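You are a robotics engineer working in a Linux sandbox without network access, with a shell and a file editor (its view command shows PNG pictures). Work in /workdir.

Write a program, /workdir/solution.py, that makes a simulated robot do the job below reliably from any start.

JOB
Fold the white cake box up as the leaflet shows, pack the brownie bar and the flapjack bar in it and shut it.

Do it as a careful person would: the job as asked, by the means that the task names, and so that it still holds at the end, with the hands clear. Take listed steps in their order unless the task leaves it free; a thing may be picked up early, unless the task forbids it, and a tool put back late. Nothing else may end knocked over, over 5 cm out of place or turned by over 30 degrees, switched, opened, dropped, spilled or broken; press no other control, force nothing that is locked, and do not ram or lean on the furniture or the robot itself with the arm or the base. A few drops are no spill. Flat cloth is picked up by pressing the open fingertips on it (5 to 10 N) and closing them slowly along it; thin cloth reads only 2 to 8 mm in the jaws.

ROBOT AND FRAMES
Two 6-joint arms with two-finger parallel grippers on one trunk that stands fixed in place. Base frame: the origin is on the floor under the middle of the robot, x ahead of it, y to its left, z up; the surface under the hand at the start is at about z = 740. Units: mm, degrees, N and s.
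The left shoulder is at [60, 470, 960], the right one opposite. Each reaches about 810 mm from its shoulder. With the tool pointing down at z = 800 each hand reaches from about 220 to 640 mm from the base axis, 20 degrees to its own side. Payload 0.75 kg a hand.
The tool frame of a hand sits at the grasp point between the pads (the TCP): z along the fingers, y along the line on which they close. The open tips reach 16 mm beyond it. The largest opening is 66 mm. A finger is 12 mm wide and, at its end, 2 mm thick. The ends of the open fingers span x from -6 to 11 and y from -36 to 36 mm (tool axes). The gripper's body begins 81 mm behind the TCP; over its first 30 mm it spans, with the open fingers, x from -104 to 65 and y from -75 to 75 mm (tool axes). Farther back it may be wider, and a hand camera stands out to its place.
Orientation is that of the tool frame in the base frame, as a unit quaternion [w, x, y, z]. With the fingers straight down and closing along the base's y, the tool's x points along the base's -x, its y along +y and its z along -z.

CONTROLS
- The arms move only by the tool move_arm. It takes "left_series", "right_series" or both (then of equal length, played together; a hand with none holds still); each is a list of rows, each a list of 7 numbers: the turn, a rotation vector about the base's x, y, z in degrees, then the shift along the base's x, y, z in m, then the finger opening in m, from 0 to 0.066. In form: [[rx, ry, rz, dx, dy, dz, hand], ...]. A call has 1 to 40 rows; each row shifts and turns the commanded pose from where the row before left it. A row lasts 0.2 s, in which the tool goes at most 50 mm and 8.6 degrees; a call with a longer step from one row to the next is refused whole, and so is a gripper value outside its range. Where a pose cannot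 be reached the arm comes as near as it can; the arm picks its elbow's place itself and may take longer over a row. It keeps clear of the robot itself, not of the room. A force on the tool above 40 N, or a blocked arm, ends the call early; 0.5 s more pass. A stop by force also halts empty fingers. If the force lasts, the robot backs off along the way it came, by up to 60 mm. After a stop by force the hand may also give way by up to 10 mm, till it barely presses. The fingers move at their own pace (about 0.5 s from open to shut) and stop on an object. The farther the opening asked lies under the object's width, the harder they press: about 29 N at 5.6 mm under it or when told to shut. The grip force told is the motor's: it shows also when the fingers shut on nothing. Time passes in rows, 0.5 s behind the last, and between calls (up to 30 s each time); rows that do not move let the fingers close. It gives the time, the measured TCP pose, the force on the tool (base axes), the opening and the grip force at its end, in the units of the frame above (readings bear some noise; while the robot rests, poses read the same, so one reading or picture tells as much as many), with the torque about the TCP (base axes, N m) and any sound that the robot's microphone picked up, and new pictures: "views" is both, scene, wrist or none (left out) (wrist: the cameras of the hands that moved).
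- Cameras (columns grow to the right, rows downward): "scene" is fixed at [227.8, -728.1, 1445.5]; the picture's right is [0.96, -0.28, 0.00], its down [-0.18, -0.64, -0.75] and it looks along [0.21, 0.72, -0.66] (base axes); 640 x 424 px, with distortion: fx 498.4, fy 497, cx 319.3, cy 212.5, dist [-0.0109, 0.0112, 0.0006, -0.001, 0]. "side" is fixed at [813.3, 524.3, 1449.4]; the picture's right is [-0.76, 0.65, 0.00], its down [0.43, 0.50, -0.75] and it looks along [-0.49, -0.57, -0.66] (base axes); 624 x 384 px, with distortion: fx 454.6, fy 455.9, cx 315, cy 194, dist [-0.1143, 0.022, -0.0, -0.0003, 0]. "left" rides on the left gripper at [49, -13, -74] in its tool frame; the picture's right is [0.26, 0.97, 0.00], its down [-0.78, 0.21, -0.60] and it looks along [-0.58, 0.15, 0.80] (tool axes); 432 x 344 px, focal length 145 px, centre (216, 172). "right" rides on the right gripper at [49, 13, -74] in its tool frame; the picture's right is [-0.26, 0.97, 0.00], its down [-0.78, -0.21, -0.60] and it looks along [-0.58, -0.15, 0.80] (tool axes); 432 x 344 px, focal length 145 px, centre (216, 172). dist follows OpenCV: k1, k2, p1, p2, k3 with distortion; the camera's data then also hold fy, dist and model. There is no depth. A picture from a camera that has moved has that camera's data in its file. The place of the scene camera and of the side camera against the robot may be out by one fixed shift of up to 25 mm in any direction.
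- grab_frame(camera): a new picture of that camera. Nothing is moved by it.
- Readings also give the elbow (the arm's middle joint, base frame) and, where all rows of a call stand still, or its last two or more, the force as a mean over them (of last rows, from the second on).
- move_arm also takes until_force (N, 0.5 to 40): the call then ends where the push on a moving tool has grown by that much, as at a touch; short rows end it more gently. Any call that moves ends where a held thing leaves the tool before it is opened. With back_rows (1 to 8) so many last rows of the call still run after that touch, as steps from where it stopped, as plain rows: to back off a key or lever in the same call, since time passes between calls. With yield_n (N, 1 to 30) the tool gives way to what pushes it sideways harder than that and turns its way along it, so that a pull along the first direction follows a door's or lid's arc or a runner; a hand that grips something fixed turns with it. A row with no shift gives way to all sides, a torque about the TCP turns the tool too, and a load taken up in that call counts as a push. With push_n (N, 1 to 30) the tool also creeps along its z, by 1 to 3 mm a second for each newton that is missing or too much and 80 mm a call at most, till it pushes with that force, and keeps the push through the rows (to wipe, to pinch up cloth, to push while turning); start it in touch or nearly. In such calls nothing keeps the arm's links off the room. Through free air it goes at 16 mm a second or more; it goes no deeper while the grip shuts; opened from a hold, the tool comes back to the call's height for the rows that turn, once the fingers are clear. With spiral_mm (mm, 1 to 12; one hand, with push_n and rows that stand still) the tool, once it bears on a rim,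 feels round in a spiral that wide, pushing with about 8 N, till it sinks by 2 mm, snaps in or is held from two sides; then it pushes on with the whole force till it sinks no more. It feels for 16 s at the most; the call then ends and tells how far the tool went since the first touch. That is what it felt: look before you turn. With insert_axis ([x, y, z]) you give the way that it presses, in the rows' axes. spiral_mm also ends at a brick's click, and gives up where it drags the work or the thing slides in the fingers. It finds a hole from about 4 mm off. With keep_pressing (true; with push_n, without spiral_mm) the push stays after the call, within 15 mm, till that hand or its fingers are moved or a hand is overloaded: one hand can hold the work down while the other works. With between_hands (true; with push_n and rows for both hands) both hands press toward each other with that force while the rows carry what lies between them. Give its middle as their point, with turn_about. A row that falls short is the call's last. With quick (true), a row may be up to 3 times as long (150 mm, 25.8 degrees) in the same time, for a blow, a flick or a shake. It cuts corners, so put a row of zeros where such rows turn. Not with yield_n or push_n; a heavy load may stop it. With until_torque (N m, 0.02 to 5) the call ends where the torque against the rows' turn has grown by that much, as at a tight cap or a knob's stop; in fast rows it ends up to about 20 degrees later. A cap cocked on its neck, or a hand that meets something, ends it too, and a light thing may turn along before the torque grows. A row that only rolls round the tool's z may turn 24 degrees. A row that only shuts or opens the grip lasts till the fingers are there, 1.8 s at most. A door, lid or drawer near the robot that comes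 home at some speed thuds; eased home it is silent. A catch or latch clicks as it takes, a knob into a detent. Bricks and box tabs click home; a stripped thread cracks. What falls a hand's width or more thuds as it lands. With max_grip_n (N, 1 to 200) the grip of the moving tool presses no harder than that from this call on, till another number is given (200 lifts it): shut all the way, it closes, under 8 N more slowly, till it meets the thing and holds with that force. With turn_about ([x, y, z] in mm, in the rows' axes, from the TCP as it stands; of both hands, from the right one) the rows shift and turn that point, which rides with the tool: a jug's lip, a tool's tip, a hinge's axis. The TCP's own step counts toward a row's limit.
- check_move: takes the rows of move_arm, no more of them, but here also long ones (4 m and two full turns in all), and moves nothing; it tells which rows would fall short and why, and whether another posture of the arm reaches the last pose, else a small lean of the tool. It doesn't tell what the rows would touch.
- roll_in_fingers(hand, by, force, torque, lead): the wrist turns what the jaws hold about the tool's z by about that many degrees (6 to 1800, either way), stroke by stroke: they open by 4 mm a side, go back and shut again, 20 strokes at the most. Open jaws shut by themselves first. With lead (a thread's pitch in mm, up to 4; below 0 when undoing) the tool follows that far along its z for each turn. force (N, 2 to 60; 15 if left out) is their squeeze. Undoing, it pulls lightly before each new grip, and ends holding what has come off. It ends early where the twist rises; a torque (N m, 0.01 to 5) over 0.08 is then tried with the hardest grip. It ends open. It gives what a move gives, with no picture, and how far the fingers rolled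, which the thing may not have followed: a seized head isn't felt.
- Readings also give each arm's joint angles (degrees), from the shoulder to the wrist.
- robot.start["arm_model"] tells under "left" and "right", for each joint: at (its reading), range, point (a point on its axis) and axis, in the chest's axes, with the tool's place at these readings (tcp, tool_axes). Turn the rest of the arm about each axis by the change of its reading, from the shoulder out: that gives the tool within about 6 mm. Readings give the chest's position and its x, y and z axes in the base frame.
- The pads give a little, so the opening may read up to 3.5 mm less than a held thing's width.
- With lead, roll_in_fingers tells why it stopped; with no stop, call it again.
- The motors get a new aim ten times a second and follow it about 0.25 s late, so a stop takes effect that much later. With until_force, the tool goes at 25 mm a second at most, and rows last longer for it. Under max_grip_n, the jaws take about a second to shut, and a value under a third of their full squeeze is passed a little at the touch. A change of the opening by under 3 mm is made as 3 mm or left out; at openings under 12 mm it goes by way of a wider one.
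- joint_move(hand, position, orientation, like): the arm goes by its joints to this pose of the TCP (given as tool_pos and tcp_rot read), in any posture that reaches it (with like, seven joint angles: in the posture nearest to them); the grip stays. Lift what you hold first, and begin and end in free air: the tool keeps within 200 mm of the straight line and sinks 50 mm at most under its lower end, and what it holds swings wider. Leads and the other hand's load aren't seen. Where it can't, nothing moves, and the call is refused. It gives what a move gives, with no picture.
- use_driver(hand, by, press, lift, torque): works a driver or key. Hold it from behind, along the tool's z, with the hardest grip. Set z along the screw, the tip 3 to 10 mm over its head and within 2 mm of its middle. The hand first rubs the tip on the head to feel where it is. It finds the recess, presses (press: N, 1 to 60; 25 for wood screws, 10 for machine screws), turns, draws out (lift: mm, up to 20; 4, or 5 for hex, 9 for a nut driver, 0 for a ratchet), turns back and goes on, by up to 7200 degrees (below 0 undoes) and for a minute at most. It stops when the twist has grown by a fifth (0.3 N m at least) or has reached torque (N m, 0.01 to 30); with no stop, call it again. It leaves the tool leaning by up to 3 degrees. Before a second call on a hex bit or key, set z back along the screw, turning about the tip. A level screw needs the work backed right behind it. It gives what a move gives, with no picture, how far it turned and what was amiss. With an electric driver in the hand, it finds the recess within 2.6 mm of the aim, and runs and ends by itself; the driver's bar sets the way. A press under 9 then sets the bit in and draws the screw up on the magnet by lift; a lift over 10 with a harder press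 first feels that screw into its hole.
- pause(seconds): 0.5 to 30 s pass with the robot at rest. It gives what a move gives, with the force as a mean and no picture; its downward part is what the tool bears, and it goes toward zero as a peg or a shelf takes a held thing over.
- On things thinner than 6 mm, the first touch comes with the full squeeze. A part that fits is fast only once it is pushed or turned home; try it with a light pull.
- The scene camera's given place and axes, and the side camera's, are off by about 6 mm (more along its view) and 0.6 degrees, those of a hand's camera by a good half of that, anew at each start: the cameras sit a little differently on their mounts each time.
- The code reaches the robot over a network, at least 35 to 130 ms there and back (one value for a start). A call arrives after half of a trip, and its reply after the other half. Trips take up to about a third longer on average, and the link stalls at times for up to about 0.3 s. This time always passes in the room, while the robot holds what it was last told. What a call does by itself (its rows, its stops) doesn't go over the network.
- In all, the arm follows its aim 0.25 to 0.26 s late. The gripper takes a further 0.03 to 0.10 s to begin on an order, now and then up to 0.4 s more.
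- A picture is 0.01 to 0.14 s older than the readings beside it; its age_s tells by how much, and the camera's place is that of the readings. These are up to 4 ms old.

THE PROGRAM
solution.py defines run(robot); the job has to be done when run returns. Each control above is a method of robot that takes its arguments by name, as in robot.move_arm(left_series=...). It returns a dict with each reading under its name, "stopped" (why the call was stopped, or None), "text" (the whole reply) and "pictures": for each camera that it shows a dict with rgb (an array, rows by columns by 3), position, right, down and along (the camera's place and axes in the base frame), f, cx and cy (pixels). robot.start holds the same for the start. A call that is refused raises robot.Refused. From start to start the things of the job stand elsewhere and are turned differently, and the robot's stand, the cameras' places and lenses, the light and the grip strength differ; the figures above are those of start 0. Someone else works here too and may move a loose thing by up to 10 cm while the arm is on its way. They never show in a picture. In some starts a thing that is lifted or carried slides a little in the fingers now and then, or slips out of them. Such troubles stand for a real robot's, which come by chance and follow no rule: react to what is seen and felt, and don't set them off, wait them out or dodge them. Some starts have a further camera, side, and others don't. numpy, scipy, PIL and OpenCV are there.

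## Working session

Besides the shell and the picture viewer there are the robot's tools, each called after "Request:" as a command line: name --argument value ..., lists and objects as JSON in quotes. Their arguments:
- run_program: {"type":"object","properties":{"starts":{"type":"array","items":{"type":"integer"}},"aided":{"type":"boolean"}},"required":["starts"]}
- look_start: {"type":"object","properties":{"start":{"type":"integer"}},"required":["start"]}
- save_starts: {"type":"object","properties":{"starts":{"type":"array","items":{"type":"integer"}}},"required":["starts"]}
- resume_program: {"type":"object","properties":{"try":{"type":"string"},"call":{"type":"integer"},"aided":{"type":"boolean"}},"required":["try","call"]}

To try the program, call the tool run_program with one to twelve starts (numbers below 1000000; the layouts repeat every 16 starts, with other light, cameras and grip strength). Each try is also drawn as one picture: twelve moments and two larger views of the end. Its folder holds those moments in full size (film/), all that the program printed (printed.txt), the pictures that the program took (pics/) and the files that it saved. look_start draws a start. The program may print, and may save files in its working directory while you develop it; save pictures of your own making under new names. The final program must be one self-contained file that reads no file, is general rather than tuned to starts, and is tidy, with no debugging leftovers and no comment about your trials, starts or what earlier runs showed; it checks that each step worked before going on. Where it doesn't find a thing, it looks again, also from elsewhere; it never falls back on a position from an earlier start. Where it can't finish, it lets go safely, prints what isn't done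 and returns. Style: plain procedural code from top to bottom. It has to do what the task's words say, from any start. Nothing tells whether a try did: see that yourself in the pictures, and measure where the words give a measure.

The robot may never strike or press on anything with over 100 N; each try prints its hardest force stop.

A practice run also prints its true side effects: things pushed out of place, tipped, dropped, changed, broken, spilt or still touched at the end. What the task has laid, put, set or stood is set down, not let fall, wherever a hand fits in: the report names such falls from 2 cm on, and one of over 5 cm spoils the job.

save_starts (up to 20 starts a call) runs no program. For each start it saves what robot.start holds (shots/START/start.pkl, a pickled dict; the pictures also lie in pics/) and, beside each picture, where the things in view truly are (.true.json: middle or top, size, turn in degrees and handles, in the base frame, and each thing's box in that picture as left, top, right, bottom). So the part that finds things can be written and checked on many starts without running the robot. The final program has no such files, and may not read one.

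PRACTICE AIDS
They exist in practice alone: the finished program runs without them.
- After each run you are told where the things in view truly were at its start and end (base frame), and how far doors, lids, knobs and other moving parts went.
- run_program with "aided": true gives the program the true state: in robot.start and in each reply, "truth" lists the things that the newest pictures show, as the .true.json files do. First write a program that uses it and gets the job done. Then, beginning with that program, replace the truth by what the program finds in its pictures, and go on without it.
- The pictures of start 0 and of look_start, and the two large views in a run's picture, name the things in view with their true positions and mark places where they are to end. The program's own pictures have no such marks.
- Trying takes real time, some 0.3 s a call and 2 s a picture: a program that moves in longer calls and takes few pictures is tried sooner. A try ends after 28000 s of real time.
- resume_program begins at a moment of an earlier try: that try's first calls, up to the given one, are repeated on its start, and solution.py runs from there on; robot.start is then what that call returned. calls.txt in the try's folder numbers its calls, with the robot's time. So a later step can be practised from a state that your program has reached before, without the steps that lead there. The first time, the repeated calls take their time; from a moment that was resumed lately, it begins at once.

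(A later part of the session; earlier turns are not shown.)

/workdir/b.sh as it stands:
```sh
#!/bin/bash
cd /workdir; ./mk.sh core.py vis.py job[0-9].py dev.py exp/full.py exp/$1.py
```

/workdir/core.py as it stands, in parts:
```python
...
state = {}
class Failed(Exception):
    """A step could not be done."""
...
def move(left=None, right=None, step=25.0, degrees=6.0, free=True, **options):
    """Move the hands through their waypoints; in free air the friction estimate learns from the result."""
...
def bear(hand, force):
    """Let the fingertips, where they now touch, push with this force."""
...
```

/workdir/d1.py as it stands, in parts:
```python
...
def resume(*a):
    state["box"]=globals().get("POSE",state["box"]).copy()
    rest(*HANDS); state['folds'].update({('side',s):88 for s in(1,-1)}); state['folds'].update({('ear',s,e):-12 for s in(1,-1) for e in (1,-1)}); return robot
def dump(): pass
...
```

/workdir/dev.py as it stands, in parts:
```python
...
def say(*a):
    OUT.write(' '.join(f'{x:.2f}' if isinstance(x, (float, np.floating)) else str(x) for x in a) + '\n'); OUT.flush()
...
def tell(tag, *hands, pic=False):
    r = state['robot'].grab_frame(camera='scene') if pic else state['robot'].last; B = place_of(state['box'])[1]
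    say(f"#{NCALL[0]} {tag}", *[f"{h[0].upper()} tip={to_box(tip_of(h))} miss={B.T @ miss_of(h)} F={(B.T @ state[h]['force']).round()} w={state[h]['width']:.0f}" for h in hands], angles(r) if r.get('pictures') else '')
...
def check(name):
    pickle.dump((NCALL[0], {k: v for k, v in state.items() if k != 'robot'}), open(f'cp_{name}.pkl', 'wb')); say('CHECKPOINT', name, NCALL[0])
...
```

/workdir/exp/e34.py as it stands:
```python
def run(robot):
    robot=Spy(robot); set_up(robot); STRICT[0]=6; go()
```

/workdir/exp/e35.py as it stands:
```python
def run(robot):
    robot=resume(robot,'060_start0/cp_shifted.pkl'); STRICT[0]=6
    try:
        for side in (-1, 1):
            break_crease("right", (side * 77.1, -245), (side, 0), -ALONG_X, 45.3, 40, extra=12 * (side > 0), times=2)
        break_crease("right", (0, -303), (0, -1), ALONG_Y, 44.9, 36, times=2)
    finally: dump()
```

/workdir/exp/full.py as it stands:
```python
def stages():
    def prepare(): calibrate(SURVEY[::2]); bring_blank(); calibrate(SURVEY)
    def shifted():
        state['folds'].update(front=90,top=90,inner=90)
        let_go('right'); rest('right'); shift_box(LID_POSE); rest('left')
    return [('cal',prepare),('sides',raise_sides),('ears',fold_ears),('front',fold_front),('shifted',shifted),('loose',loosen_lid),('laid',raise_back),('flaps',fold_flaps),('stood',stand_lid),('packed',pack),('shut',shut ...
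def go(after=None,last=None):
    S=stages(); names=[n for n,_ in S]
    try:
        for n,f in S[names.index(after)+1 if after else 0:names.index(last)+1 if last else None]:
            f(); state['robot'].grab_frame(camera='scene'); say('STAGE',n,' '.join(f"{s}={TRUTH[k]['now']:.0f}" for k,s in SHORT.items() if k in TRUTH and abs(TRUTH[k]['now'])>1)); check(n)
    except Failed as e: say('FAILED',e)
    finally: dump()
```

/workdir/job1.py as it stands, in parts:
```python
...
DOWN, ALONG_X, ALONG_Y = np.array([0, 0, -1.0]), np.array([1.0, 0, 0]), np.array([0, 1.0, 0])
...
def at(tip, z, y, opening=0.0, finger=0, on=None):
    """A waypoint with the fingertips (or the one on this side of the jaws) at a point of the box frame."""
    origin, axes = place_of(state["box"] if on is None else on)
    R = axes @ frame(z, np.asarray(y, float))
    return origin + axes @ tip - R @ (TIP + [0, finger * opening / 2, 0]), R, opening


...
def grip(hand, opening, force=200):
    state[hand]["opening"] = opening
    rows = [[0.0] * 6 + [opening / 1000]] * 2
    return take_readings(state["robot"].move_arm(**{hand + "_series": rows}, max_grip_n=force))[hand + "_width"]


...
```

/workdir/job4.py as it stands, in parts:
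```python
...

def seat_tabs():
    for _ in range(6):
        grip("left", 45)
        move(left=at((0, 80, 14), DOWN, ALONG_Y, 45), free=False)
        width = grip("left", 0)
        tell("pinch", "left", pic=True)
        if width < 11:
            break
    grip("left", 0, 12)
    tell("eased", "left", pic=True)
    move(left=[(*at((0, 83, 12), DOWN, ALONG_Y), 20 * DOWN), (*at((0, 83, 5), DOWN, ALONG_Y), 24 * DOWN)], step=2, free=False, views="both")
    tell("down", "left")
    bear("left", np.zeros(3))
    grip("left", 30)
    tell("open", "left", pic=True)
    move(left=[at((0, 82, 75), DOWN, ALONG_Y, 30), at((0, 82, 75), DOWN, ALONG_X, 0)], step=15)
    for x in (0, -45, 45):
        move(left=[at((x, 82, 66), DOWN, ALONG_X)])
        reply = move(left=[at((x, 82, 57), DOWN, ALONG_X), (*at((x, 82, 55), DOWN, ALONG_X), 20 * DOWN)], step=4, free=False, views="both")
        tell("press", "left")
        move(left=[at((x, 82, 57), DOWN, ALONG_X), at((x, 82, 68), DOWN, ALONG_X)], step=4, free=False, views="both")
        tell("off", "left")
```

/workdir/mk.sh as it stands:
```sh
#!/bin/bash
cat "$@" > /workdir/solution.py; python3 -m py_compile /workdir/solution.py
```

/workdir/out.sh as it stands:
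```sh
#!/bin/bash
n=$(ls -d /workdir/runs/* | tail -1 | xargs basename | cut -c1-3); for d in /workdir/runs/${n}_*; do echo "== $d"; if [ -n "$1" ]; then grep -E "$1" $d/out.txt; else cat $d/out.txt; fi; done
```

Request:
run_program --starts '[1,2,4,5]' --aided true

```text
start 1: the program ran to its end; ended at 742 s after 395 calls; force stops 3, the hardest at 46 N; side effects: none; picture: runs/062_start1/film.png
truly, at the start (base frame, mm): white cake box middle [371.0, -75.0, 741.0], turned -154.0 degrees; brownie bar middle [486.0, 333.0, 749.0], turned 47.0 degrees; white cake box inside top [372.0, -77.0, 743.0], turned -154.0 degrees; flapjack bar middle [413.0, 185.0, 749.0], turned 79.0 degrees; white cake box left front ear middle [419.0, 73.0, 741.0], turned to -0.0 degrees (shut 90.0, open 0.0); white cake box inner wall middle [296.0, 80.0, 741.0], turned to -0.0 degrees (shut 90.0, open 0.0); white cake box wall top middle [309.0, 53.0, 741.0], turned to -0.0 degrees (shut 90.0, open 0.0); white cake box front wall middle [322.0, 27.0, 741.0], turned to -0.0 degrees (shut 90.0, open 0.0); white cake box right side middle [274.0, -122.0, 741.0], turned to -0.0 degrees (shut 90.0, open 0.0); white cake box right front ear middle [225.0, -21.0, 741.0], turned to -0.0 degrees (shut 90.0, open 0.0); white cake box right back ear middle [323.0, -224.0, 741.0], turned to 0.0 degrees (shut 90.0, open 0.0); white cake box left side middle [468.0, -28.0, 741.0], turned to -0.0 degrees (shut 90.0, open 0.0); white cake box back wall middle [420.0, -177.0, 741.0], turned to -0.0 degrees (shut 90.0, open 0.0); white cake box left back ear middle [517.0, -130.0, 741.0], turned to 0.0 degrees (shut 90.0, open 0.0); white cake box right lid wing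 middle [381.0, -320.0, 741.0], turned to 0.0 degrees (shut 90.0, open 0.0); white cake box lid middle [467.0, -275.0, 741.0], turned to 0.0 degrees (shut 90.0, open 0.0)
truly, at the end (base frame, mm): white cake box middle [396.0, 95.0, 742.0], turned -180.0 degrees; brownie bar middle [486.0, 333.0, 749.0], turned 47.0 degrees; white cake box inside top [396.0, 94.0, 743.0], turned -180.0 degrees; flapjack bar middle [329.0, 317.0, 749.0], turned 89.0 degrees; white cake box lid flap middle [396.0, -229.0, 742.0], turned to 0.1 degrees (shut 90.0, open 0.0); white cake box lid middle [396.0, -126.0, 741.0], turned to 0.0 degrees (shut 90.0, open 0.0); white cake box left lid wing middle [491.0, -129.0, 751.0], turned to 28.4 degrees (shut 90.0, open 0.0); white cake box right lid wing middle [299.0, -129.0, 748.0], turned to 17.7 degrees (shut 90.0, open 0.0); white cake box back wall middle [396.0, -18.0, 742.0], turned to -0.0 degrees (shut 90.0, open 0.0); white cake box left back ear middle [447.0, 10.0, 767.0], turned to 85.7 degrees (shut 90.0, open 0.0); white cake box inner wall middle [396.0, 220.0, 792.0], turned to 51.2 degrees (shut 90.0, open 0.0); white cake box right back ear middle [344.0, 10.0, 768.0], turned to 85.3 degrees (shut 90.0, open 0.0); white cake box wall top middle [396.0, 232.0, 766.0], turned to 43.9 degrees (shut 90.0, open 0.0); white cake box right front ear middle [344.0, 180.0, 768.0], turned to 87.2 degrees (shut 90.0, open 0.0); white cake box front wall middle [396.0, 206.0, 752.0], turned to 24.0 degrees (shut 90.0, open 0.0); white cake box left front ear middle [447.0, 180.0, 767.0], turned to 87.9 degrees (shut 90.0, open 0.0)
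truly, parts that move: white cake box left front ear turns from 90 (shut) to 0 (open) degrees: -0 at the start, -69.4 to 149.9 on the way, 87.9 at the end; white cake box inner wall turns from 90 (shut) to 0 (open) degrees: -0 at the start, -0 to 109.1 on the way, 51.2 at the end; white cake box wall top turns from 90 (shut) to 0 (open) degrees: -0 at the start, -0.1 to 98.2 on the way, 43.9 at the end; white cake box front wall turns from 90 (shut) to 0 (open) degrees: -0 at the start, -0.1 to 90.5 on the way, 24 at the end; white cake box right side turns from 90 (shut) to 0 (open) degrees: -0 at the start, -0 to 155.1 on the way, 90.8 at the end; white cake box right front ear turns from 90 (shut) to 0 (open) degrees: -0 at the start, -59.5 to 150.2 on the way, 87.2 at the end; white cake box right back ear turns from 90 (shut) to 0 (open) degrees: 0 at the start, -59.5 to 148.7 on the way, 85.3 at the end; white cake box left side turns from 90 (shut) to 0 (open) degrees: -0 at the start, -0 to 158.2 on the way, 91.2 at the end

start 2: the program ran to its end; ended at 999 s after 478 calls; force stops 0; side effects: none; picture: runs/062_start2/film.png
truly, at the start (base frame, mm): white cake box middle [419.0, -128.0, 741.0], turned -157.0 degrees; brownie bar middle [305.0, 115.0, 749.0], turned -108.0 degrees; white cake box inside top [419.0, -130.0, 743.0], turned -157.0 degrees; flapjack bar middle [523.0, 226.0, 749.0], turned -178.0 degrees; white cake box right side middle [319.0, -171.0, 741.0], turned to -0.0 degrees (shut 90.0, open 0.0); white cake box right back ear middle [363.0, -274.0, 741.0], turned to 0.0 degrees (shut 90.0, open 0.0); white cake box back wall middle [463.0, -233.0, 741.0], turned to -0.0 degrees (shut 90.0, open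 0.0); white cake box right front ear middle [275.0, -67.0, 741.0], turned to -0.0 degrees (shut 90.0, open 0.0); white cake box front wall middle [374.0, -24.0, 741.0], turned to -0.0 degrees (shut 90.0, open 0.0); white cake box left side middle [518.0, -86.0, 741.0], turned to -0.0 degrees (shut 90.0, open 0.0); white cake box wall top middle [362.0, 3.0, 741.0], turned to -0.0 degrees (shut 90.0, open 0.0); white cake box left back ear middle [562.0, -189.0, 741.0], turned to 0.0 degrees (shut 90.0, open 0.0); white cake box right lid wing middle [417.0, -373.0, 741.0], turned to 0.0 degrees (shut 90.0, open 0.0); white cake box lid middle [506.0, -332.0, 741.0], turned to 0.0 degrees (shut 90.0, open 0.0); white cake box inner wall middle [351.0, 30.0, 741.0], turned to -0.0 degrees (shut 90.0, open 0.0); white cake box left front ear middle [474.0, 18.0, 741.0], turned to -0.0 degrees (shut 90.0, open 0.0)
truly, at the end (base frame, mm): white cake box middle [389.0, 106.0, 741.0], turned -179.0 degrees; brownie bar middle [388.0, 128.0, 752.0], turned -90.0 degrees; white cake box inside top [389.0, 104.0, 743.0], turned -179.0 degrees; flapjack bar middle [391.0, 66.0, 752.0], turned -90.0 degrees; white cake box wall top middle [388.0, 190.0, 794.0], turned to 93.9 degrees (shut 90.0, open 0.0); white cake box right front ear middle [336.0, 189.0, 768.0], turned to 89.6 degrees (shut 90.0, open 0.0); white cake box front wall middle [388.0, 193.0, 768.0], turned to 89.5 degrees (shut 90.0, open 0.0); white cake box lid flap middle [388.0, 182.0, 772.0], turned to 86.0 degrees (shut 90.0, open 0.0); white cake box inner wall middle [388.0, 186.0, 768.0], turned to 86.5 degrees (shut 90.0, open 0.0); white cake box lid middle [389.0, 99.0, 794.0], turned to 92.5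 degrees (shut 90.0, open 0.0); white cake box right lid wing middle [313.0, 102.0, 774.0], turned to 93.9 degrees (shut 90.0, open 0.0); white cake box right side middle [307.0, 105.0, 768.0], turned to 90.1 degrees (shut 90.0, open 0.0); white cake box left lid wing middle [462.0, 103.0, 774.0], turned to 99.7 degrees (shut 90.0, open 0.0); white cake box left side middle [470.0, 107.0, 768.0], turned to 90.0 degrees (shut 90.0, open 0.0); white cake box right back ear middle [338.0, 22.0, 768.0], turned to 89.5 degrees (shut 90.0, open 0.0); white cake box back wall middle [390.0, 19.0, 768.0], turned to 87.7 degrees (shut 90.0, open 0.0)
truly, parts that move: white cake box right side turns from 90 (shut) to 0 (open) degrees: -0 at the start, -0 to 156.7 on the way, 90.1 at the end; white cake box right back ear turns from 90 (shut) to 0 (open) degrees: 0 at the start, -64.8 to 148.3 on the way, 89.5 at the end; white cake box back wall turns from 90 (shut) to 0 (open) degrees: -0 at the start, -0.4 to 90.5 on the way, 87.7 at the end; white cake box right front ear turns from 90 (shut) to 0 (open) degrees: -0 at the start, -64.8 to 148.2 on the way, 89.6 at the end; white cake box front wall turns from 90 (shut) to 0 (open) degrees: -0 at the start, -0.1 to 90.5 on the way, 89.5 at the end; white cake box left side turns from 90 (shut) to 0 (open) degrees: -0 at the start, -0 to 158 on the way, 90 at the end; white cake box wall top turns from 90 (shut) to 0 (open) degrees: -0 at the start, -0.1 to 97.7 on the way, 93.9 at the end; white cake box left back ear turns from 90 (shut) to 0 (open) degrees: 0 at the start, -68.7 to 149.5 on the way, 89.5 at the end

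start 4: the program ran to its end; ended at 771 s after 416 calls; force stops 1, the hardest at 41 N; side effects: none; picture: runs/062_start4/film.png
truly, at the start (base frame, mm): white cake box middle [449.0, -41.0, 741.0], turned 150.0 degrees; brownie bar middle [270.0, 239.0, 749.0], turned -120.0 degrees; white cake box inside top [449.0, -42.0, 743.0], turned 150.0 degrees; flapjack bar middle [476.0, 199.0, 749.0], turned 111.0 degrees; white cake box right back ear middle [300.0, -84.0, 741.0], turned to 0.0 degrees (shut 90.0, open 0.0); white cake box back wall middle [393.0, -139.0, 741.0], turned to -0.0 degrees (shut 90.0, open 0.0); white cake box right lid wing middle [253.0, -187.0, 741.0], turned to 0.0 degrees (shut 90.0, open 0.0); white cake box lid middle [339.0, -232.0, 741.0], turned to 0.0 degrees (shut 90.0, open 0.0); white cake box right side middle [356.0, 13.0, 741.0], turned to -0.0 degrees (shut 90.0, open 0.0); white cake box right front ear middle [412.0, 111.0, 741.0], turned to -0.0 degrees (shut 90.0, open 0.0); white cake box left back ear middle [487.0, -192.0, 741.0], turned to 0.0 degrees (shut 90.0, open 0.0); white cake box inner wall middle [535.0, 109.0, 741.0], turned to -0.0 degrees (shut 90.0, open 0.0); white cake box left lid wing middle [422.0, -284.0, 741.0], turned to 0.0 degrees (shut 90.0, open 0.0); white cake box wall top middle [521.0, 84.0, 741.0], turned to -0.0 degrees (shut 90.0, open 0.0); white cake box left side middle [543.0, -94.0, 741.0], turned to -0.0 degrees (shut 90.0, open 0.0); white cake box front wall middle [506.0, 58.0, 741.0], turned to -0.0 degrees (shut 90.0, open 0.0)
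truly, at the end (base frame, mm): white cake box middle [409.0, 124.0, 742.0], turned -180.0 degrees; brownie bar middle [334.0, 316.0, 749.0], turned -91.0 degrees; white cake box inside top [409.0, 122.0, 743.0], turned -180.0 degrees; flapjack bar middle [487.0, 316.0, 749.0], turned 109.0 degrees; white cake box lid flap middle [411.0, -201.0, 742.0], turned to 0.3 degrees (shut 90.0, open 0.0); white cake box lid middle [410.0, -97.0, 741.0], turned to 0.0 degrees (shut 90.0, open 0.0); white cake box left lid wing middle [507.0, -100.0, 748.0], turned to 19.1 degrees (shut 90.0, open 0.0); white cake box right lid wing middle [314.0, -101.0, 748.0], turned to 17.9 degrees (shut 90.0, open 0.0); white cake box back wall middle [410.0, 11.0, 742.0], turned to -0.0 degrees (shut 90.0, open 0.0); white cake box inner wall middle [409.0, 240.0, 798.0], turned to 49.8 degrees (shut 90.0, open 0.0); white cake box left back ear middle [461.0, 40.0, 767.0], turned to 88.3 degrees (shut 90.0, open 0.0); white cake box right back ear middle [358.0, 38.0, 768.0], turned to 85.9 degrees (shut 90.0, open 0.0); white cake box wall top middle [408.0, 256.0, 774.0], turned to 44.0 degrees (shut 90.0, open 0.0); white cake box right front ear middle [357.0, 208.0, 768.0], turned to 87.2 degrees (shut 90.0, open 0.0); white cake box front wall middle [409.0, 233.0, 756.0], turned to 33.4 degrees (shut 90.0, open 0.0); white cake box left front ear middle [460.0, 209.0, 767.0], turned to 87.8 degrees (shut 90.0, open 0.0)
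truly, parts that move: white cake box right back ear turns from 90 (shut) to 0 (open) degrees: 0 at the start, -63.7 to 149.8 on the way, 85.9 at the end; white cake box back wall turns from 90 (shut) to 0 (open) degrees: -0 at the start, -2.2 to 0.1 on the way, -0 at the end; white cake box right lid wing turns from 90 (shut) to 0 (open) degrees: 0 at the start, 0 to 43.6 on the way, 17.9 at the end; white cake box lid turns from 90 (shut) to 0 (open) degrees: 0 at the start, -1.1 to 0.8 on the way, 0 at the end; white cake box right side turns from 90 (shut) to 0 (open) degrees: -0 at the start, -0 to 156.4 on the way, 90.7 at the end; white cake box right front ear turns from 90 (shut) to 0 (open) degrees: -0 at the start, -63.8 to 149.5 on the way, 87.2 at the end; white cake box left back ear turns from 90 (shut) to 0 (open) degrees: 0 at the start, -72.5 to 150.8 on the way, 88.3 at the end; white cake box inner wall turns from 90 (shut) to 0 (open) degrees: -0 at the start, -0 to 107.4 on the way, 49.8 at the end

start 5: the program ran to its end; ended at 943 s after 440 calls; force stops 0; side effects: none; picture: runs/062_start5/film.png
truly, at the start (base frame, mm): white cake box middle [409.0, -111.0, 741.0], turned -175.0 degrees; brownie bar middle [314.0, 228.0, 749.0], turned 164.0 degrees; white cake box inside top [410.0, -112.0, 743.0], turned -175.0 degrees; flapjack bar middle [477.0, 253.0, 749.0], turned 139.0 degrees; white cake box right front ear middle [292.0, -7.0, 741.0], turned to -0.0 degrees (shut 90.0, open 0.0); white cake box right side middle [302.0, -120.0, 741.0], turned to -0.0 degrees (shut 90.0, open 0.0); white cake box front wall middle [400.0, 2.0, 741.0], turned to -0.0 degrees (shut 90.0, open 0.0); white cake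 box wall top middle [397.0, 32.0, 741.0], turned to -0.0 degrees (shut 90.0, open 0.0); white cake box inner wall middle [395.0, 61.0, 741.0], turned to -0.0 degrees (shut 90.0, open 0.0); white cake box right back ear middle [311.0, -232.0, 741.0], turned to 0.0 degrees (shut 90.0, open 0.0); white cake box left front ear middle [508.0, 11.0, 741.0], turned to -0.0 degrees (shut 90.0, open 0.0); white cake box left side middle [517.0, -101.0, 741.0], turned to -0.0 degrees (shut 90.0, open 0.0); white cake box back wall middle [419.0, -223.0, 741.0], turned to -0.0 degrees (shut 90.0, open 0.0); white cake box left back ear middle [527.0, -214.0, 741.0], turned to 0.0 degrees (shut 90.0, open 0.0); leaflet middle [680.0, -38.0, 873.0], turned -82.0 degrees; white cake box right lid wing middle [331.0, -343.0, 741.0], turned to 0.0 degrees (shut 90.0, open 0.0)
truly, at the end (base frame, mm): white cake box middle [383.0, 112.0, 741.0], turned 180.0 degrees; brownie bar middle [382.0, 135.0, 752.0], turned 89.0 degrees; white cake box inside top [383.0, 110.0, 743.0], turned 180.0 degrees; flapjack bar middle [549.0, 382.0, 749.0], turned 92.0 degrees; white cake box wall top middle [383.0, 196.0, 794.0], turned to 91.3 degrees (shut 90.0, open 0.0); white cake box right front ear middle [331.0, 196.0, 768.0], turned to 89.6 degrees (shut 90.0, open 0.0); white cake box front wall middle [383.0, 199.0, 768.0], turned to 89.5 degrees (shut 90.0, open 0.0); white cake box inner wall middle [383.0, 192.0, 768.0], turned to 89.1 degrees (shut 90.0, open 0.0); white cake box lid flap middle [383.0, 188.0, 769.0], turned to 85.1 degrees (shut 90.0, open 0.0); white cake box left front ear middle [435.0, 196.0, 768.0], turned to 89.6 degrees (shut 90.0, open 0.0); white cake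 box lid middle [383.0, 105.0, 793.0], turned to 93.3 degrees (shut 90.0, open 0.0); white cake box right lid wing middle [308.0, 108.0, 772.0], turned to 96.2 degrees (shut 90.0, open 0.0); white cake box right side middle [301.0, 112.0, 768.0], turned to 89.7 degrees (shut 90.0, open 0.0); white cake box left lid wing middle [456.0, 108.0, 773.0], turned to 100.1 degrees (shut 90.0, open 0.0); white cake box left side middle [464.0, 112.0, 768.0], turned to 91.0 degrees (shut 90.0, open 0.0); white cake box right back ear middle [331.0, 29.0, 768.0], turned to 89.5 degrees (shut 90.0, open 0.0)
truly, parts that move: white cake box right front ear turns from 90 (shut) to 0 (open) degrees: -0 at the start, -70.4 to 149.9 on the way, 89.6 at the end; white cake box right side turns from 90 (shut) to 0 (open) degrees: -0 at the start, -0 to 158.4 on the way, 89.7 at the end; white cake box front wall turns from 90 (shut) to 0 (open) degrees: -0 at the start, -0.1 to 90.5 on the way, 89.5 at the end; white cake box wall top turns from 90 (shut) to 0 (open) degrees: -0 at the start, -0 to 98.3 on the way, 91.3 at the end; white cake box inner wall turns from 90 (shut) to 0 (open) degrees: -0 at the start, -0 to 109.9 on the way, 89.1 at the end; white cake box right back ear turns from 90 (shut) to 0 (open) degrees: 0 at the start, -70.4 to 149.4 on the way, 89.5 at the end; white cake box left front ear turns from 90 (shut) to 0 (open) degrees: -0 at the start, -72.9 to 152.9 on the way, 89.6 at the end; white cake box left side turns from 90 (shut) to 0 (open) degrees: -0 at the start, -0 to 159.3 on the way, 91 at the end
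```

```bash
cd /workdir && cat > sum.sh <<'E'
#!/bin/bash
# compact summary of the last run call
n=${1:-$(ls -d /workdir/runs/* | tail -1 | xargs basename | cut -c1-3)}
for d in /workdir/runs/${n}_*; do echo "== $(basename $d) blanks:$(grep -c ' blank ' $d/out.txt) lifts: $(grep -o 'tipped [0-9.]*' $d/out.txt | cut -d' ' -f2 | tr '\n' ' ') pinches:$(grep -c ' pinch ' $d/out.txt) grips: $(grep -E '[0-9] gripped' $d/out.txt | cut -d' ' -f3,4 | tr '\n' ',')"
grep -E 'STAGE (sides|ears|front|flaps|shut)|STOP|FAILED|TEXT|packed False' $d/out.txt | sed -E 's/STAGE (front|flaps|shut) RS=[0-9]+ LS=[0-9]+ RFE=[0-9]+ LFE=[0-9]+ RBE=[0-9]+ LBE=[0-9]+/\1/; s/STAGE //; s/ RFE=-.*//; s/stopped in //; s/the force on the tool passed its limit//; s/\(the read.*//' | cut -c1-110 | tr '\n' '|'; echo; done
E
chmod +x sum.sh; ./sum.sh
```

```text
== 062_start1 blanks:3 lifts: 7.0 7.5 7.9 8.2 0.1 6.7 0.0 8.0 0.1 0.1 0.1 0.1 0.1  pinches:6 grips: 44.70 3.40,
sides RS=92 LS=93|ears RS=90 LS=90 RFE=89 LFE=88 RBE=85 LBE=86|front FW=52 WT=50 IW=64|  STOP 353 row 3 (right hand):  at 43 N |  STOP 365 row 6 (right hand):  at 46 N |  STOP 376 row 1 (right hand):  at 40 N |FAILED a flap doesn't come up off the table|
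== 062_start2 blanks:3 lifts: 6.4 8.7 0.1 6.3 8.9 5.4 8.7 5.8  pinches:4 grips: 40.60 6.50,44.50 4.30,40.50 3.90,44.20 4.80,
sides RS=93 LS=93|ears RS=90 LS=89 RFE=88 LFE=89 RBE=85 LBE=88|  TEXT 273 heard: click, click|front FW=90 WT=90 IW=89|flaps FW=90 WT=89 IW=90 RW=94 LW=100 LF=70|shut FW=90 WT=94 IW=86 BW=88 LID=92 RW=94 LW=100 LF=86|
== 062_start4 blanks:3 lifts: 6.5 6.9 6.6 7.4 0.1 0.1 0.0 0.0 5.2 7.6 0.0 0.0 0.1 0.0 0.1  pinches:6 grips: 41.60 3.60,45.10 3.40,
sides RS=93 LS=94|ears RS=90 LS=90 RFE=88 LFE=89 RBE=86 LBE=89|front FW=52 WT=51 IW=64|  STOP 412 row 2 (right hand):  at 41 N |FAILED a flap doesn't come up off the table|
== 062_start5 blanks:2 lifts: 7.0 5.8 5.2 8.9 5.5 6.4 6.9  pinches:3 grips: 40.80 7.40,44.10 4.90,40.20 6.90,
sides RS=94 LS=94|ears RS=91 LS=91 RFE=88 LFE=90 RBE=84 LBE=88|  TEXT 244 heard: click, click|front FW=90 WT=90 IW=89|flaps FW=90 WT=89 IW=90 RW=96 LW=100 LF=69|#402 packed False|shut FW=90 WT=91 IW=89 BW=88 LID=93 RW=96 LW=100 LF=85|
```

```bash
cd /workdir && for s in 1 5; do echo S$s; sed -n '/CHECKPOINT raised/,/STAGE front/p' runs/062_start$s/out.txt | head -19 | cut -c1-150; done; echo S4; grep " pinch " runs/062_start4/out.txt | cut -c1-150; echo S2;  grep " pinch " runs/062_start2/out.txt | cut -c1-150; sed -n '/CHECKPOINT stood/,/STAGE packed/p' runs/062_start5/out.txt | cut -c1-120
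```

```text
S1
CHECKPOINT raised 223
#225 upright L tip=[ -0.2 114.4  74.6] miss=[-0.2  1.1 -0.1] F=[-10.  10.   4.] w=55 dbox [-3.8 -2.1  0. ] FW=79 WT=6 IW=13
#226 roll L tip=[ 0.5 90.8 73.7] miss=[ 0.5  1.8 -1.3] F=[-9. 11.  4.] w=58 dbox [-3.8 -2.1  0. ] LFE=90 FW=90 WT=10 IW=18
#227 roll L tip=[ 0.5 78.2 64.6] miss=[ 0.5  3.2 -0.9] F=[-9. 14.  5.] w=60 dbox [-3.8 -2.1  0. ] WT=24 IW=28
#228 roll L tip=[ 1.  71.1 55.5] miss=[1.  2.6 1.5] F=[-8. 13.  6.] w=61 dbox [-3.8 -2.1  0. ] WT=44
#229 roll L tip=[ 0.2 66.8 43.8] miss=[0.2 0.8 2.8] F=[-10.  14.   4.] w=61 dbox [-3.8 -2.1  0. ] WT=66
#230 roll L tip=[-0.  68.  30.2] miss=[-0.   0.   3.2] F=[-10.  14.   4.] w=51 dbox [-3.8 -2.1  0. ] RFE=90 WT=90
#231 roll L tip=[-1.4 72.  22.8] miss=[-1.4 -2.   4.8] F=[-9. 14.  5.] w=51 dbox [-3.8 -2.1  0. ] RS=90 WT=98 IW=34
#232 roll L tip=[-1.8 77.8 16.4] miss=[-1.8 -2.2  4.9] F=[-9. 13.  6.] w=51 dbox [-3.8 -2.1  0. ] IW=46
CHECKPOINT low 232
#236 pinch L tip=[-2.9 77.5 16. ] miss=[-2.9 -2.5  2. ] F=[-11.  13.   3.] w=22 dbox [-3.8 -2.1  0. ] FW=89 WT=96 IW=64
#240 pinch L tip=[-2.6 78.2 15. ] miss=[-2.6 -1.8  1. ] F=[  6. -10.  -2.] w=21 dbox [-3.8 -2.1  0. ] WT=90 IW=73
#244 pinch L tip=[-3.1 79.7 13.6] miss=[-3.1 -0.3 -0.4] F=[-9. 11.  6.] w=20 dbox [-3.8 -1.1  0. ] WT=85 IW=80
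#248 pinch L tip=[-4.3 80.  13.6] miss=[-4.3 -0.  -0.4] F=[ 11. -14.   0.] w=19 dbox [-3.8 -1.1  0. ] WT=80 IW=87
#252 pinch L tip=[-4.4 80.5 14.9] miss=[-4.4  0.5  0.9] F=[ 1. -2. -0.] w=17 dbox [-3.8 -1.1  0. ] FW=90 WT=75 IW=94
#256 pinch L tip=[-2.9 81.1 13.7] miss=[-2.9  1.1 -0.3] F=[ 2. -2. 10.] w=16 dbox [-3.8 -1.1  0. ] WT=74 IW=96
#258 eased L tip=[-3.  81.5 13.7] miss=[-3.   1.5 -0.3] F=[-7. 11.  6.] w=16 dbox [-3.8 -1.1  0. ] IW=97
#259 down L tip=[-3.3 81.8  7.4] miss=[-3.3 -1.2  2.4] F=[-9.  9. 25.] w=16 dbox [-3.8 -1.1  0. ] IW=98
#262 open L tip=[-6.6 83.5  7.5] miss=[-2.2 -1.5  0.2] F=[ 1.  0. -1.] w=30 dbox [-4.8 -1.1  0. ] WT=70 IW=109
S5
CHECKPOINT raised 220
#222 upright L tip=[ -0.5 116.4  74.8] miss=[-0.5  3.1  0.1] F=[-8.  8.  5.] w=55 dbox [-10.6  -0.9  -0.3] FW=76 WT=7 IW=13
#223 roll L tip=[ 0.4 90.8 75.7] miss=[0.4 1.8 0.7] F=[-7.  8.  5.] w=58 dbox [-10.6  -0.9  -0.3] RFE=90 FW=90 WT=10 IW=16
#224 roll L tip=[ 0.3 77.8 67.3] miss=[0.3 2.8 1.8] F=[-8. 10.  6.] w=61 dbox [-10.6  -0.9  -0.3] WT=22 IW=27
#225 roll L tip=[ 0.4 70.3 56.6] miss=[0.4 1.8 2.6] F=[-9. 11.  4.] w=61 dbox [-10.6  -0.9  -0.3] WT=44
#226 roll L tip=[ 0.9 67.  44.5] miss=[0.9 1.  3.5] F=[-9. 12.  5.] w=61 dbox [-10.6  -0.9  -0.3] WT=66
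#227 roll L tip=[ 0.8 67.9 32.1] miss=[ 0.8 -0.1  5.1] F=[-8. 13.  5.] w=51 dbox [-10.6  -0.9  -0.3] WT=92
#228 roll L tip=[ 0.2 71.4 25.1] miss=[ 0.2 -2.6  7.1] F=[-9. 12.  5.] w=51 dbox [-10.6  -0.9  -0.3] WT=98 IW=33
#229 roll L tip=[-0.3 76.6 18.4] miss=[-0.3 -3.4  6.9] F=[-10.  12.   5.] w=51 dbox [-10.6  -0.9  -0.3] IW=45
CHECKPOINT low 229
#233 pinch L tip=[-1.6 76.7 18.2] miss=[-1.6 -3.3  4.2] F=[-9. 10.  4.] w=20 dbox [-10.6  -0.9  -0.3] FW=89 WT=91 IW=71
#237 pinch L tip=[-1.  77.8 17.3] miss=[-1.  -2.2  3.3] F=[ 5. -7.  9.] w=18 dbox [-10.6   0.1  -0.3] FW=90 WT=81 IW=85
#241 pinch L tip=[ 0.3 82.5 17.8] miss=[0.3 2.5 3.8] F=[ 2. -2.  0.] w=8 dbox [-9.6  0.1 -0.3] WT=70 IW=110
#243 eased L tip=[ 0.3 82.5 17.8] miss=[0.3 2.5 3.8] F=[-0.  2. -1.] w=9 dbox [-9.6  0.1 -0.3] 
  TEXT 244 heard: click, click
#244 down L tip=[-2.8 83.2  3.9] miss=[-2.8  0.2 -1.1] F=[  6. -10.  23.] w=9 dbox [-10.6   0.1  -0.3] WT=82 IW=99
#247 open L tip=[-5.4 84.6  3.5] miss=[-2.1  1.4  0.1] F=[-4.  3. -3.] w=30 dbox [-10.6   0.1  -0.3] IW=98
#250 press L tip=[ 0.5 82.1 56.8] miss=[0.5 0.1 1.8] F=[-3.  3. 24.] w=0 dbox [-10.6   0.1  -0.3] WT=90 IW=89
#251 off L tip=[-0.7 83.6 65.9] miss=[-0.7  1.6 -2.1] F=[ 1. -3. -7.] w=0 dbox [-10.6   0.1  -0.3] 
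S4
#245 pinch L tip=[-1.2 76.9 17.3] miss=[-1.2 -3.1  3.3] F=[ 1. -1.  8.] w=22 dbox [ 3.9 -2.8 -0.4] FW=89 WT=96 IW=63
#249 pinch L tip=[ 0.1 77.5 17.9] miss=[ 0.1 -2.5  3.9] F=[ 12. -17.   1.] w=21 dbox [ 3.9 -2.8 -0.4] WT=93 IW=68
#253 pinch L tip=[-1.2 77.7 15.1] miss=[-1.2 -2.3  1.1] F=[-2.  2.  7.] w=21 dbox [ 2.9 -2.8 -0.4] WT=92 IW=70
#257 pinch L tip=[-1.5 77.4 16.5] miss=[-1.5 -2.6  2.5] F=[  9. -11.  -0.] w=21 dbox [ 2.9 -2.8 -0.4] 
#261 pinch L tip=[-1.5 78.2 15. ] miss=[-1.5 -1.8  1. ] F=[-8.  8.  7.] w=20 dbox [ 2.9 -2.8 -0.4] WT=87 IW=76
#265 pinch L tip=[-1.2 79.2 15.3] miss=[-1.2 -0.8  1.3] F=[ 3. -1. -0.] w=17 dbox [ 2.9 -2.8 -0.4] FW=90 WT=76 IW=92
S2
#258 pinch L tip=[-2.  77.3 17.6] miss=[-2.  -2.7  3.6] F=[-11.  15.   3.] w=20 dbox [-4.9  2.7  0.3] WT=92 IW=70
#262 pinch L tip=[-1.8 78.1 16.3] miss=[-1.8 -1.9  2.3] F=[-1. -2.  8.] w=19 dbox [-4.9  2.7  0.3] WT=82 IW=83
#266 pinch L tip=[-0.4 78.7 15.8] miss=[-0.4 -1.3  1.8] F=[ 1. -3.  9.] w=17 dbox [-4.9  2.7  0.3] FW=90 WT=75 IW=93
#270 pinch L tip=[ 1.2 82.6 16.7] miss=[1.2 2.6 2.7] F=[ 6. -6.  0.] w=8 dbox [-3.9  2.7  0.3] WT=69 IW=111
CHECKPOINT stood 383
#387 located [238  50  31] [390.4 106.2   0.3] RS=88 LS=91 RFE=88 LFE=88 RBE=88 LBE=88 FW=90 WT=90 IW=90 BW=40 LID=9 RW=
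#390 bar brownie 0.68 [331. 320.  89.] [329. 319.  89.] (0, 0)
#393 gripped 40.20 6.90
#396 set down 39.60
#398 packed True
#399 packed L tip=[ 0.7 21.1 83.2] miss=[ 0.7 -0.9  3.2] F=[ 0.  0. -7.] w=55 dbox [-8.4 -3.2 -0.3] 
#402 bar flapjack 0.32 [481. 321.  90.] [559. 380.  94.] (0, 0)
#402 packed False
#403 packed L tip=[ 91.4 214.   35. ] miss=[-0.4 -0.3 -1. ] F=[ 3. -1.  4.] w=66 dbox [-8.4 -3.2 -0.3] 
STAGE packed RS=90 LS=91 RFE=90 LFE=90 RBE=86 LBE=89 FW=90 WT=88 IW=91 BW=42 LID=8 RW=96 LW=100 LF=69
```

```bash
cd /workdir && sed -n '/CHECKPOINT shifted/,$p' runs/062_start1/out.txt | grep -v " off " | sed -E 's/ RS=.*\| true//' | cut -c1-150 | head -24; sed -n '/CHECKPOINT shifted/,$p' runs/062_start4/out.txt | grep -v " off " | sed -E 's/ RS=.*\| true//' | cut -c1-150 | head -14
```

```text
CHECKPOINT shifted 293
#301 edge R tip=[ -96.  -245.     1.6] miss=[0.7 0.  0.7] F=[-1.  1. 25.] w=50 
#302 tipped 0.1 R tip=[ -86.4 -245.5   14.7] miss=[ 4.5 -0.5 -2.5] F=[-4. -4. 16.] w=37 dbox [ -4.3 -52.9  -0.8] 
#307 located [ 49 105  33] [392.1  91.4  -0.2] dbox [ -3.1 -46.4  -0.8] 
#311 edge R tip=[ -95.9 -245.1    1.6] miss=[ 0.8 -0.1  0.6] F=[-6. -7. 25.] w=50 
#312 tipped 6.7 R tip=[ -91.5 -245.2   17.8] miss=[-0.7 -0.2  0.6] F=[-10.  -7.  24.] w=44 dbox [ -3.1 -46.4  -0.8] RW=44
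#317 located [ 36 107  39] [395.5  93.6  -0.1] dbox [ -2.5 -46.6  -0.9] 
#322 edge R tip=[  97.  -244.9    1.6] miss=[0.3 0.1 0.6] F=[19. 13. 18.] w=49 
#323 tipped 0.0 R tip=[  84.8 -245.8   14.1] miss=[-6.  -0.8 -3.1] F=[ 8. 10. 18.] w=35 dbox [ -2.5 -47.6  -0.9] LW=14
#328 located [ 53 113  21] [396.3  90.7  -0.7] dbox [ -4.3 -45.7  -0.3] 
#333 edge R tip=[  94.5 -245.5    1.3] miss=[-2.3 -0.5  0.4] F=[16. 11. 21.] w=51 
#334 tipped 8.0 R tip=[  86.7 -245.4   17.4] miss=[-4.2 -0.4  0.2] F=[10.  9. 19.] w=46 dbox [ -4.3 -45.7  -0.3] LW=62
#339 located [ 49 119  13] [395.4  90.3  -0.8] dbox [ -3.4 -46.3  -0.2] 
#343 edge R tip=[   1.4 -330.2    2.9] miss=[ 1.4 -7.8  2. ] F=[-14. -16.  33.] w=41 
#344 tipped 0.1 R tip=[   1.3 -324.6   13.2] miss=[ 1.3 -7.5 -3.2] F=[ -8. -16.  18.] w=34 dbox [ -3.4 -42.3  -0.2] 
#349 located [ 53 124   0] [395.7 105.3  -0.3] dbox [ -2.7 -46.3  -0.7] 
  STOP 353 stopped in row 3 (right hand): the force on the tool passed its limit at 43 N (the reading
#353 edge R tip=[   0.6 -330.2    3.3] miss=[0. 0. 0.] F=[1. 1. 4.] w=47 
#354 tipped 0.1 R tip=[  -0.  -319.6   13.9] miss=[-0.  -2.4 -2.5] F=[-10. -15.  10.] w=35 dbox [ -2.7 -42.3   0.3] 
#359 located [ 57 152   0] [396.7 117.9   0. ] dbox [ -2.7 -46.9  -0. ] 
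  STOP 365 stopped in row 6 (right hand): the force on the tool passed its limit at 46 N (the reading
#365 edge R tip=[   0.3 -330.2    3.1] miss=[0. 0. 0.] F=[-3. -3.  2.] w=43 
#366 tipped 0.1 R tip=[   0.1 -322.4   13.5] miss=[ 0.1 -5.2 -3. ] F=[-11. -17.  14.] w=34 dbox [ -2.7 -45.9  -0. ] 
#371 located [ 55 156   0] [397.6 129.3   0.2] dbox [ -2.6 -48.3  -0.2] 
CHECKPOINT shifted 298
#303 edge R tip=[ -96.2 -245.9    1.7] miss=[ 0.6 -0.9  0.8] F=[ 1.  2. 23.] w=50 
#304 tipped 0.1 R tip=[ -87.6 -246.1   14.4] miss=[ 3.3 -1.1 -2.8] F=[-5. -5. 16.] w=36 dbox [  3.1 -48.5  -0.7] 
#309 located [158 140  40] [393.1  92.9   0.5] dbox [  3.9 -37.9  -0.5] 
#313 edge R tip=[ -96.4 -245.4    1.5] miss=[ 0.4 -0.4  0.5] F=[-4. -5. 22.] w=51 
#314 tipped 0.1 R tip=[ -87.7 -246.1   14.3] miss=[ 3.2 -1.1 -2.9] F=[-4. -5. 17.] w=36 dbox [  1.9 -37.9  -0.5] 
#319 located [153 141  48] [393.2  94.9   0.5] dbox [  4.8 -37.9  -0.5] 
#323 edge R tip=[ -96.5 -244.7    1.6] miss=[0.2 0.3 0.7] F=[ 2.  3. 23.] w=50 
#324 tipped 0.0 R tip=[ -88.4 -245.2   14.5] miss=[ 2.5 -0.2 -2.7] F=[-3. -4. 17.] w=36 dbox [  1.8 -37.9  -0.5] 
#329 located [159 134  50] [392.9  95.6   0.4] dbox [  4.1 -37.6  -0.4] 
#333 edge R tip=[ -96.6 -245.3    1.4] miss=[ 0.2 -0.3  0.5] F=[ 2.  2. 24.] w=51 
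#334 tipped 0.0 R tip=[ -87.6 -245.5   14.6] miss=[ 3.3 -0.5 -2.7] F=[-4. -6. 18.] w=37 dbox [  2.1 -37.6  -0.4] 
#339 located [151 140  46] [392.6  96.8   0.3] dbox [  4.4 -37.8  -0.3] 
#345 edge R tip=[ -96.  -244.5    1.4] miss=[0.7 0.5 0.5] F=[-1.  3. 27.] w=51 
```

```bash
cd /workdir && python3 - <<'E'
s=open('job4.py').read()
i=s.index('def seat_tabs')
s=s[:i]+'''def seat_tabs():
    def astride(y, height, tilt, opening=0):
        return at((0, y, height), (0, np.tan(np.radians(tilt)), -1), ALONG_Y, opening)

    for _ in range(8):
        grip("left", 45)
        move(left=astride(81, 14, 10, 45), free=False)
        grip("left", 0)
        tell("tilted", "left", pic=True)
        move(left=astride(82, 15, -2), degrees=2, free=False)
        tell("pinch", "left", pic=True)
        if state["left"]["width"] < 11:
            break
    else:
        raise Failed("the inner wall doesn't go in")
    grip("left", 0, 12)
    move(left=[(*astride(83, 12, 0), 20 * DOWN), (*astride(83, 5, 0), 24 * DOWN)], step=2, free=False, views="both")
    tell("down", "left")
    bear("left", np.zeros(3))
    grip("left", 30)
    tell("open", "left", pic=True)
    move(left=[astride(82, 75, 0, 30), at((0, 82, 75), DOWN, ALONG_X, 0)], step=15)
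    move(left=[at((0, 82, 66), DOWN, ALONG_X)])
    reply = move(left=[at((0, 82, 57), DOWN, ALONG_X), (*at((0, 82, 55), DOWN, ALONG_X), 20 * DOWN)], step=4, free=False, views="both")
    tell("press", "left")
    move(left=[at((0, 82, 57), DOWN, ALONG_X), at((0, 82, 68), DOWN, ALONG_X)], step=4, free=False, views="both")
    tell("off", "left")
'''
open('job4.py','w').write(s)
open('exp/e36.py','w').write('''def run(robot):
    robot=resume(robot,'062_start4/cp_low.pkl'); STRICT[0]=6
    try:
        seat_tabs(); check('front')
    except Failed as e: say('FAILED',e)
    finally: dump()
''')
E
./b.sh e36; grep "CHECKPOINT low" runs/062_start[14]/out.txt
```

```text
runs/062_start1/out.txt:CHECKPOINT low 232
runs/062_start4/out.txt:CHECKPOINT low 241
```

Request:
resume_program --try "062_start4" --call 241 --aided true

```text
start 4: the program ran to its end; ended at 547 s after 15 calls; force stops 0; side effects: cake box is still touched; picture: runs/063_start4/film.png
truly, at the start (base frame, mm): white cake box middle [449.0, -41.0, 741.0], turned 150.0 degrees; brownie bar middle [270.0, 239.0, 749.0], turned -120.0 degrees; white cake box inside top [449.0, -42.0, 743.0], turned 150.0 degrees; flapjack bar middle [476.0, 199.0, 749.0], turned 111.0 degrees; white cake box right back ear middle [300.0, -84.0, 741.0], turned to 0.0 degrees (shut 90.0, open 0.0); white cake box back wall middle [393.0, -139.0, 741.0], turned to -0.0 degrees (shut 90.0, open 0.0); white cake box right lid wing middle [253.0, -187.0, 741.0], turned to 0.0 degrees (shut 90.0, open 0.0); white cake box lid middle [339.0, -232.0, 741.0], turned to 0.0 degrees (shut 90.0, open 0.0); white cake box right side middle [356.0, 13.0, 741.0], turned to -0.0 degrees (shut 90.0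, open 0.0); white cake box right front ear middle [412.0, 111.0, 741.0], turned to -0.0 degrees (shut 90.0, open 0.0); white cake box left back ear middle [487.0, -192.0, 741.0], turned to 0.0 degrees (shut 90.0, open 0.0); white cake box inner wall middle [535.0, 109.0, 741.0], turned to -0.0 degrees (shut 90.0, open 0.0); white cake box left lid wing middle [422.0, -284.0, 741.0], turned to 0.0 degrees (shut 90.0, open 0.0); white cake box wall top middle [521.0, 84.0, 741.0], turned to -0.0 degrees (shut 90.0, open 0.0); white cake box left side middle [543.0, -94.0, 741.0], turned to -0.0 degrees (shut 90.0, open 0.0); white cake box front wall middle [506.0, 58.0, 741.0], turned to -0.0 degrees (shut 90.0, open 0.0)
truly, at the end (base frame, mm): white cake box middle [393.0, -34.0, 741.0], turned 179.0 degrees; brownie bar middle [334.0, 316.0, 749.0], turned -91.0 degrees; white cake box inside top [393.0, -35.0, 743.0], turned 179.0 degrees; flapjack bar middle [487.0, 316.0, 749.0], turned 109.0 degrees; white cake box wall top middle [395.0, 50.0, 795.0], turned to 90.5 degrees (shut 90.0, open 0.0); white cake box inner wall middle [395.0, 46.0, 768.0], turned to 88.8 degrees (shut 90.0, open 0.0); white cake box front wall middle [395.0, 53.0, 768.0], turned to 89.5 degrees (shut 90.0, open 0.0); white cake box left back ear middle [443.0, -119.0, 767.0], turned to 88.6 degrees (shut 90.0, open 0.0); white cake box right back ear middle [339.0, -118.0, 768.0], turned to 86.0 degrees (shut 90.0, open 0.0); white cake box right front ear middle [343.0, 51.0, 768.0], turned to 89.6 degrees (shut 90.0, open 0.0); white cake box left front ear middle [446.0, 49.0, 767.0], turned to 89.6 degrees (shut 90.0, open 0.0); white cake box back wall middle [391.0, -147.0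, 742.0], turned to 0.0 degrees (shut 90.0, open 0.0); white cake box left side middle [474.0, -35.0, 768.0], turned to 91.1 degrees (shut 90.0, open 0.0); white cake box right side middle [312.0, -32.0, 768.0], turned to 90.1 degrees (shut 90.0, open 0.0); white cake box lid middle [388.0, -255.0, 742.0], turned to -0.0 degrees (shut 90.0, open 0.0); white cake box left lid wing middle [486.0, -260.0, 742.0], turned to 0.0 degrees (shut 90.0, open 0.0)
truly, parts that move: white cake box right back ear turns from 90 (shut) to 0 (open) degrees: 0 at the start, -63.7 to 149.8 on the way, 86 at the end; white cake box back wall turns from 90 (shut) to 0 (open) degrees: -0 at the start, -1.1 to -0 on the way, 0 at the end; white cake box right lid wing turns from 90 (shut) to 0 (open) degrees: 0 at the start, 0 to 0.1 on the way, 0 at the end; white cake box lid turns from 90 (shut) to 0 (open) degrees: 0 at the start, 0 to 0.8 on the way, -0 at the end; white cake box right side turns from 90 (shut) to 0 (open) degrees: -0 at the start, -0 to 156.4 on the way, 90.1 at the end; white cake box right front ear turns from 90 (shut) to 0 (open) degrees: -0 at the start, -63.8 to 149.5 on the way, 89.6 at the end; white cake box left back ear turns from 90 (shut) to 0 (open) degrees: 0 at the start, -72.5 to 150.8 on the way, 88.6 at the end; white cake box inner wall turns from 90 (shut) to 0 (open) degrees: -0 at the start, -0 to 111.3 on the way, 88.8 at the end
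```

```bash
cd /workdir && ./out.sh | grep -v located | cut -c1-150
```

```text
== /workdir/runs/063_start4
#245 tilted L tip=[-0.8 78.1 19.5] miss=[-0.8 -2.9  5.5] F=[-2.  2.  8.] w=22 dbox [ 3.9 -2.8 -0.4] RS=90 LS=91 RFE=92 LFE=93 RBE=86 LBE=89 FW=91 WT=8
#247 pinch L tip=[ 0.4 82.5 20.1] miss=[0.4 0.5 5.1] F=[ 12. -13.  -1.] w=8 dbox [ 3.9 -3.8 -0.4] RFE=90 LFE=90 WT=69 IW=111
  TEXT 249 heard: click, click
#249 down L tip=[-2.6 82.9  2.1] miss=[-2.6 -0.1 -2.9] F=[ 6. -7. 24.] w=9 dbox [ 3.9 -3.8 -0.4] WT=81 IW=99
#252 open L tip=[-3.5 82.2  3. ] miss=[-0.7 -1.   0.4] F=[-8.  8. -1.] w=30 dbox [ 3.9 -3.8 -0.4] FW=90 IW=98
#255 press L tip=[-0.3 82.4 54.9] miss=[-0.3  0.4 -0.1] F=[ 13. -16.  25.] w=0 dbox [ 3.9 -3.8 -0.4] WT=90 IW=89
#256 off L tip=[-0.3 82.1 68.4] miss=[-0.3  0.1  0.4] F=[ 1. -2. -8.] w=0 dbox [ 3.9 -3.8 -0.4] 
CHECKPOINT front 256
```

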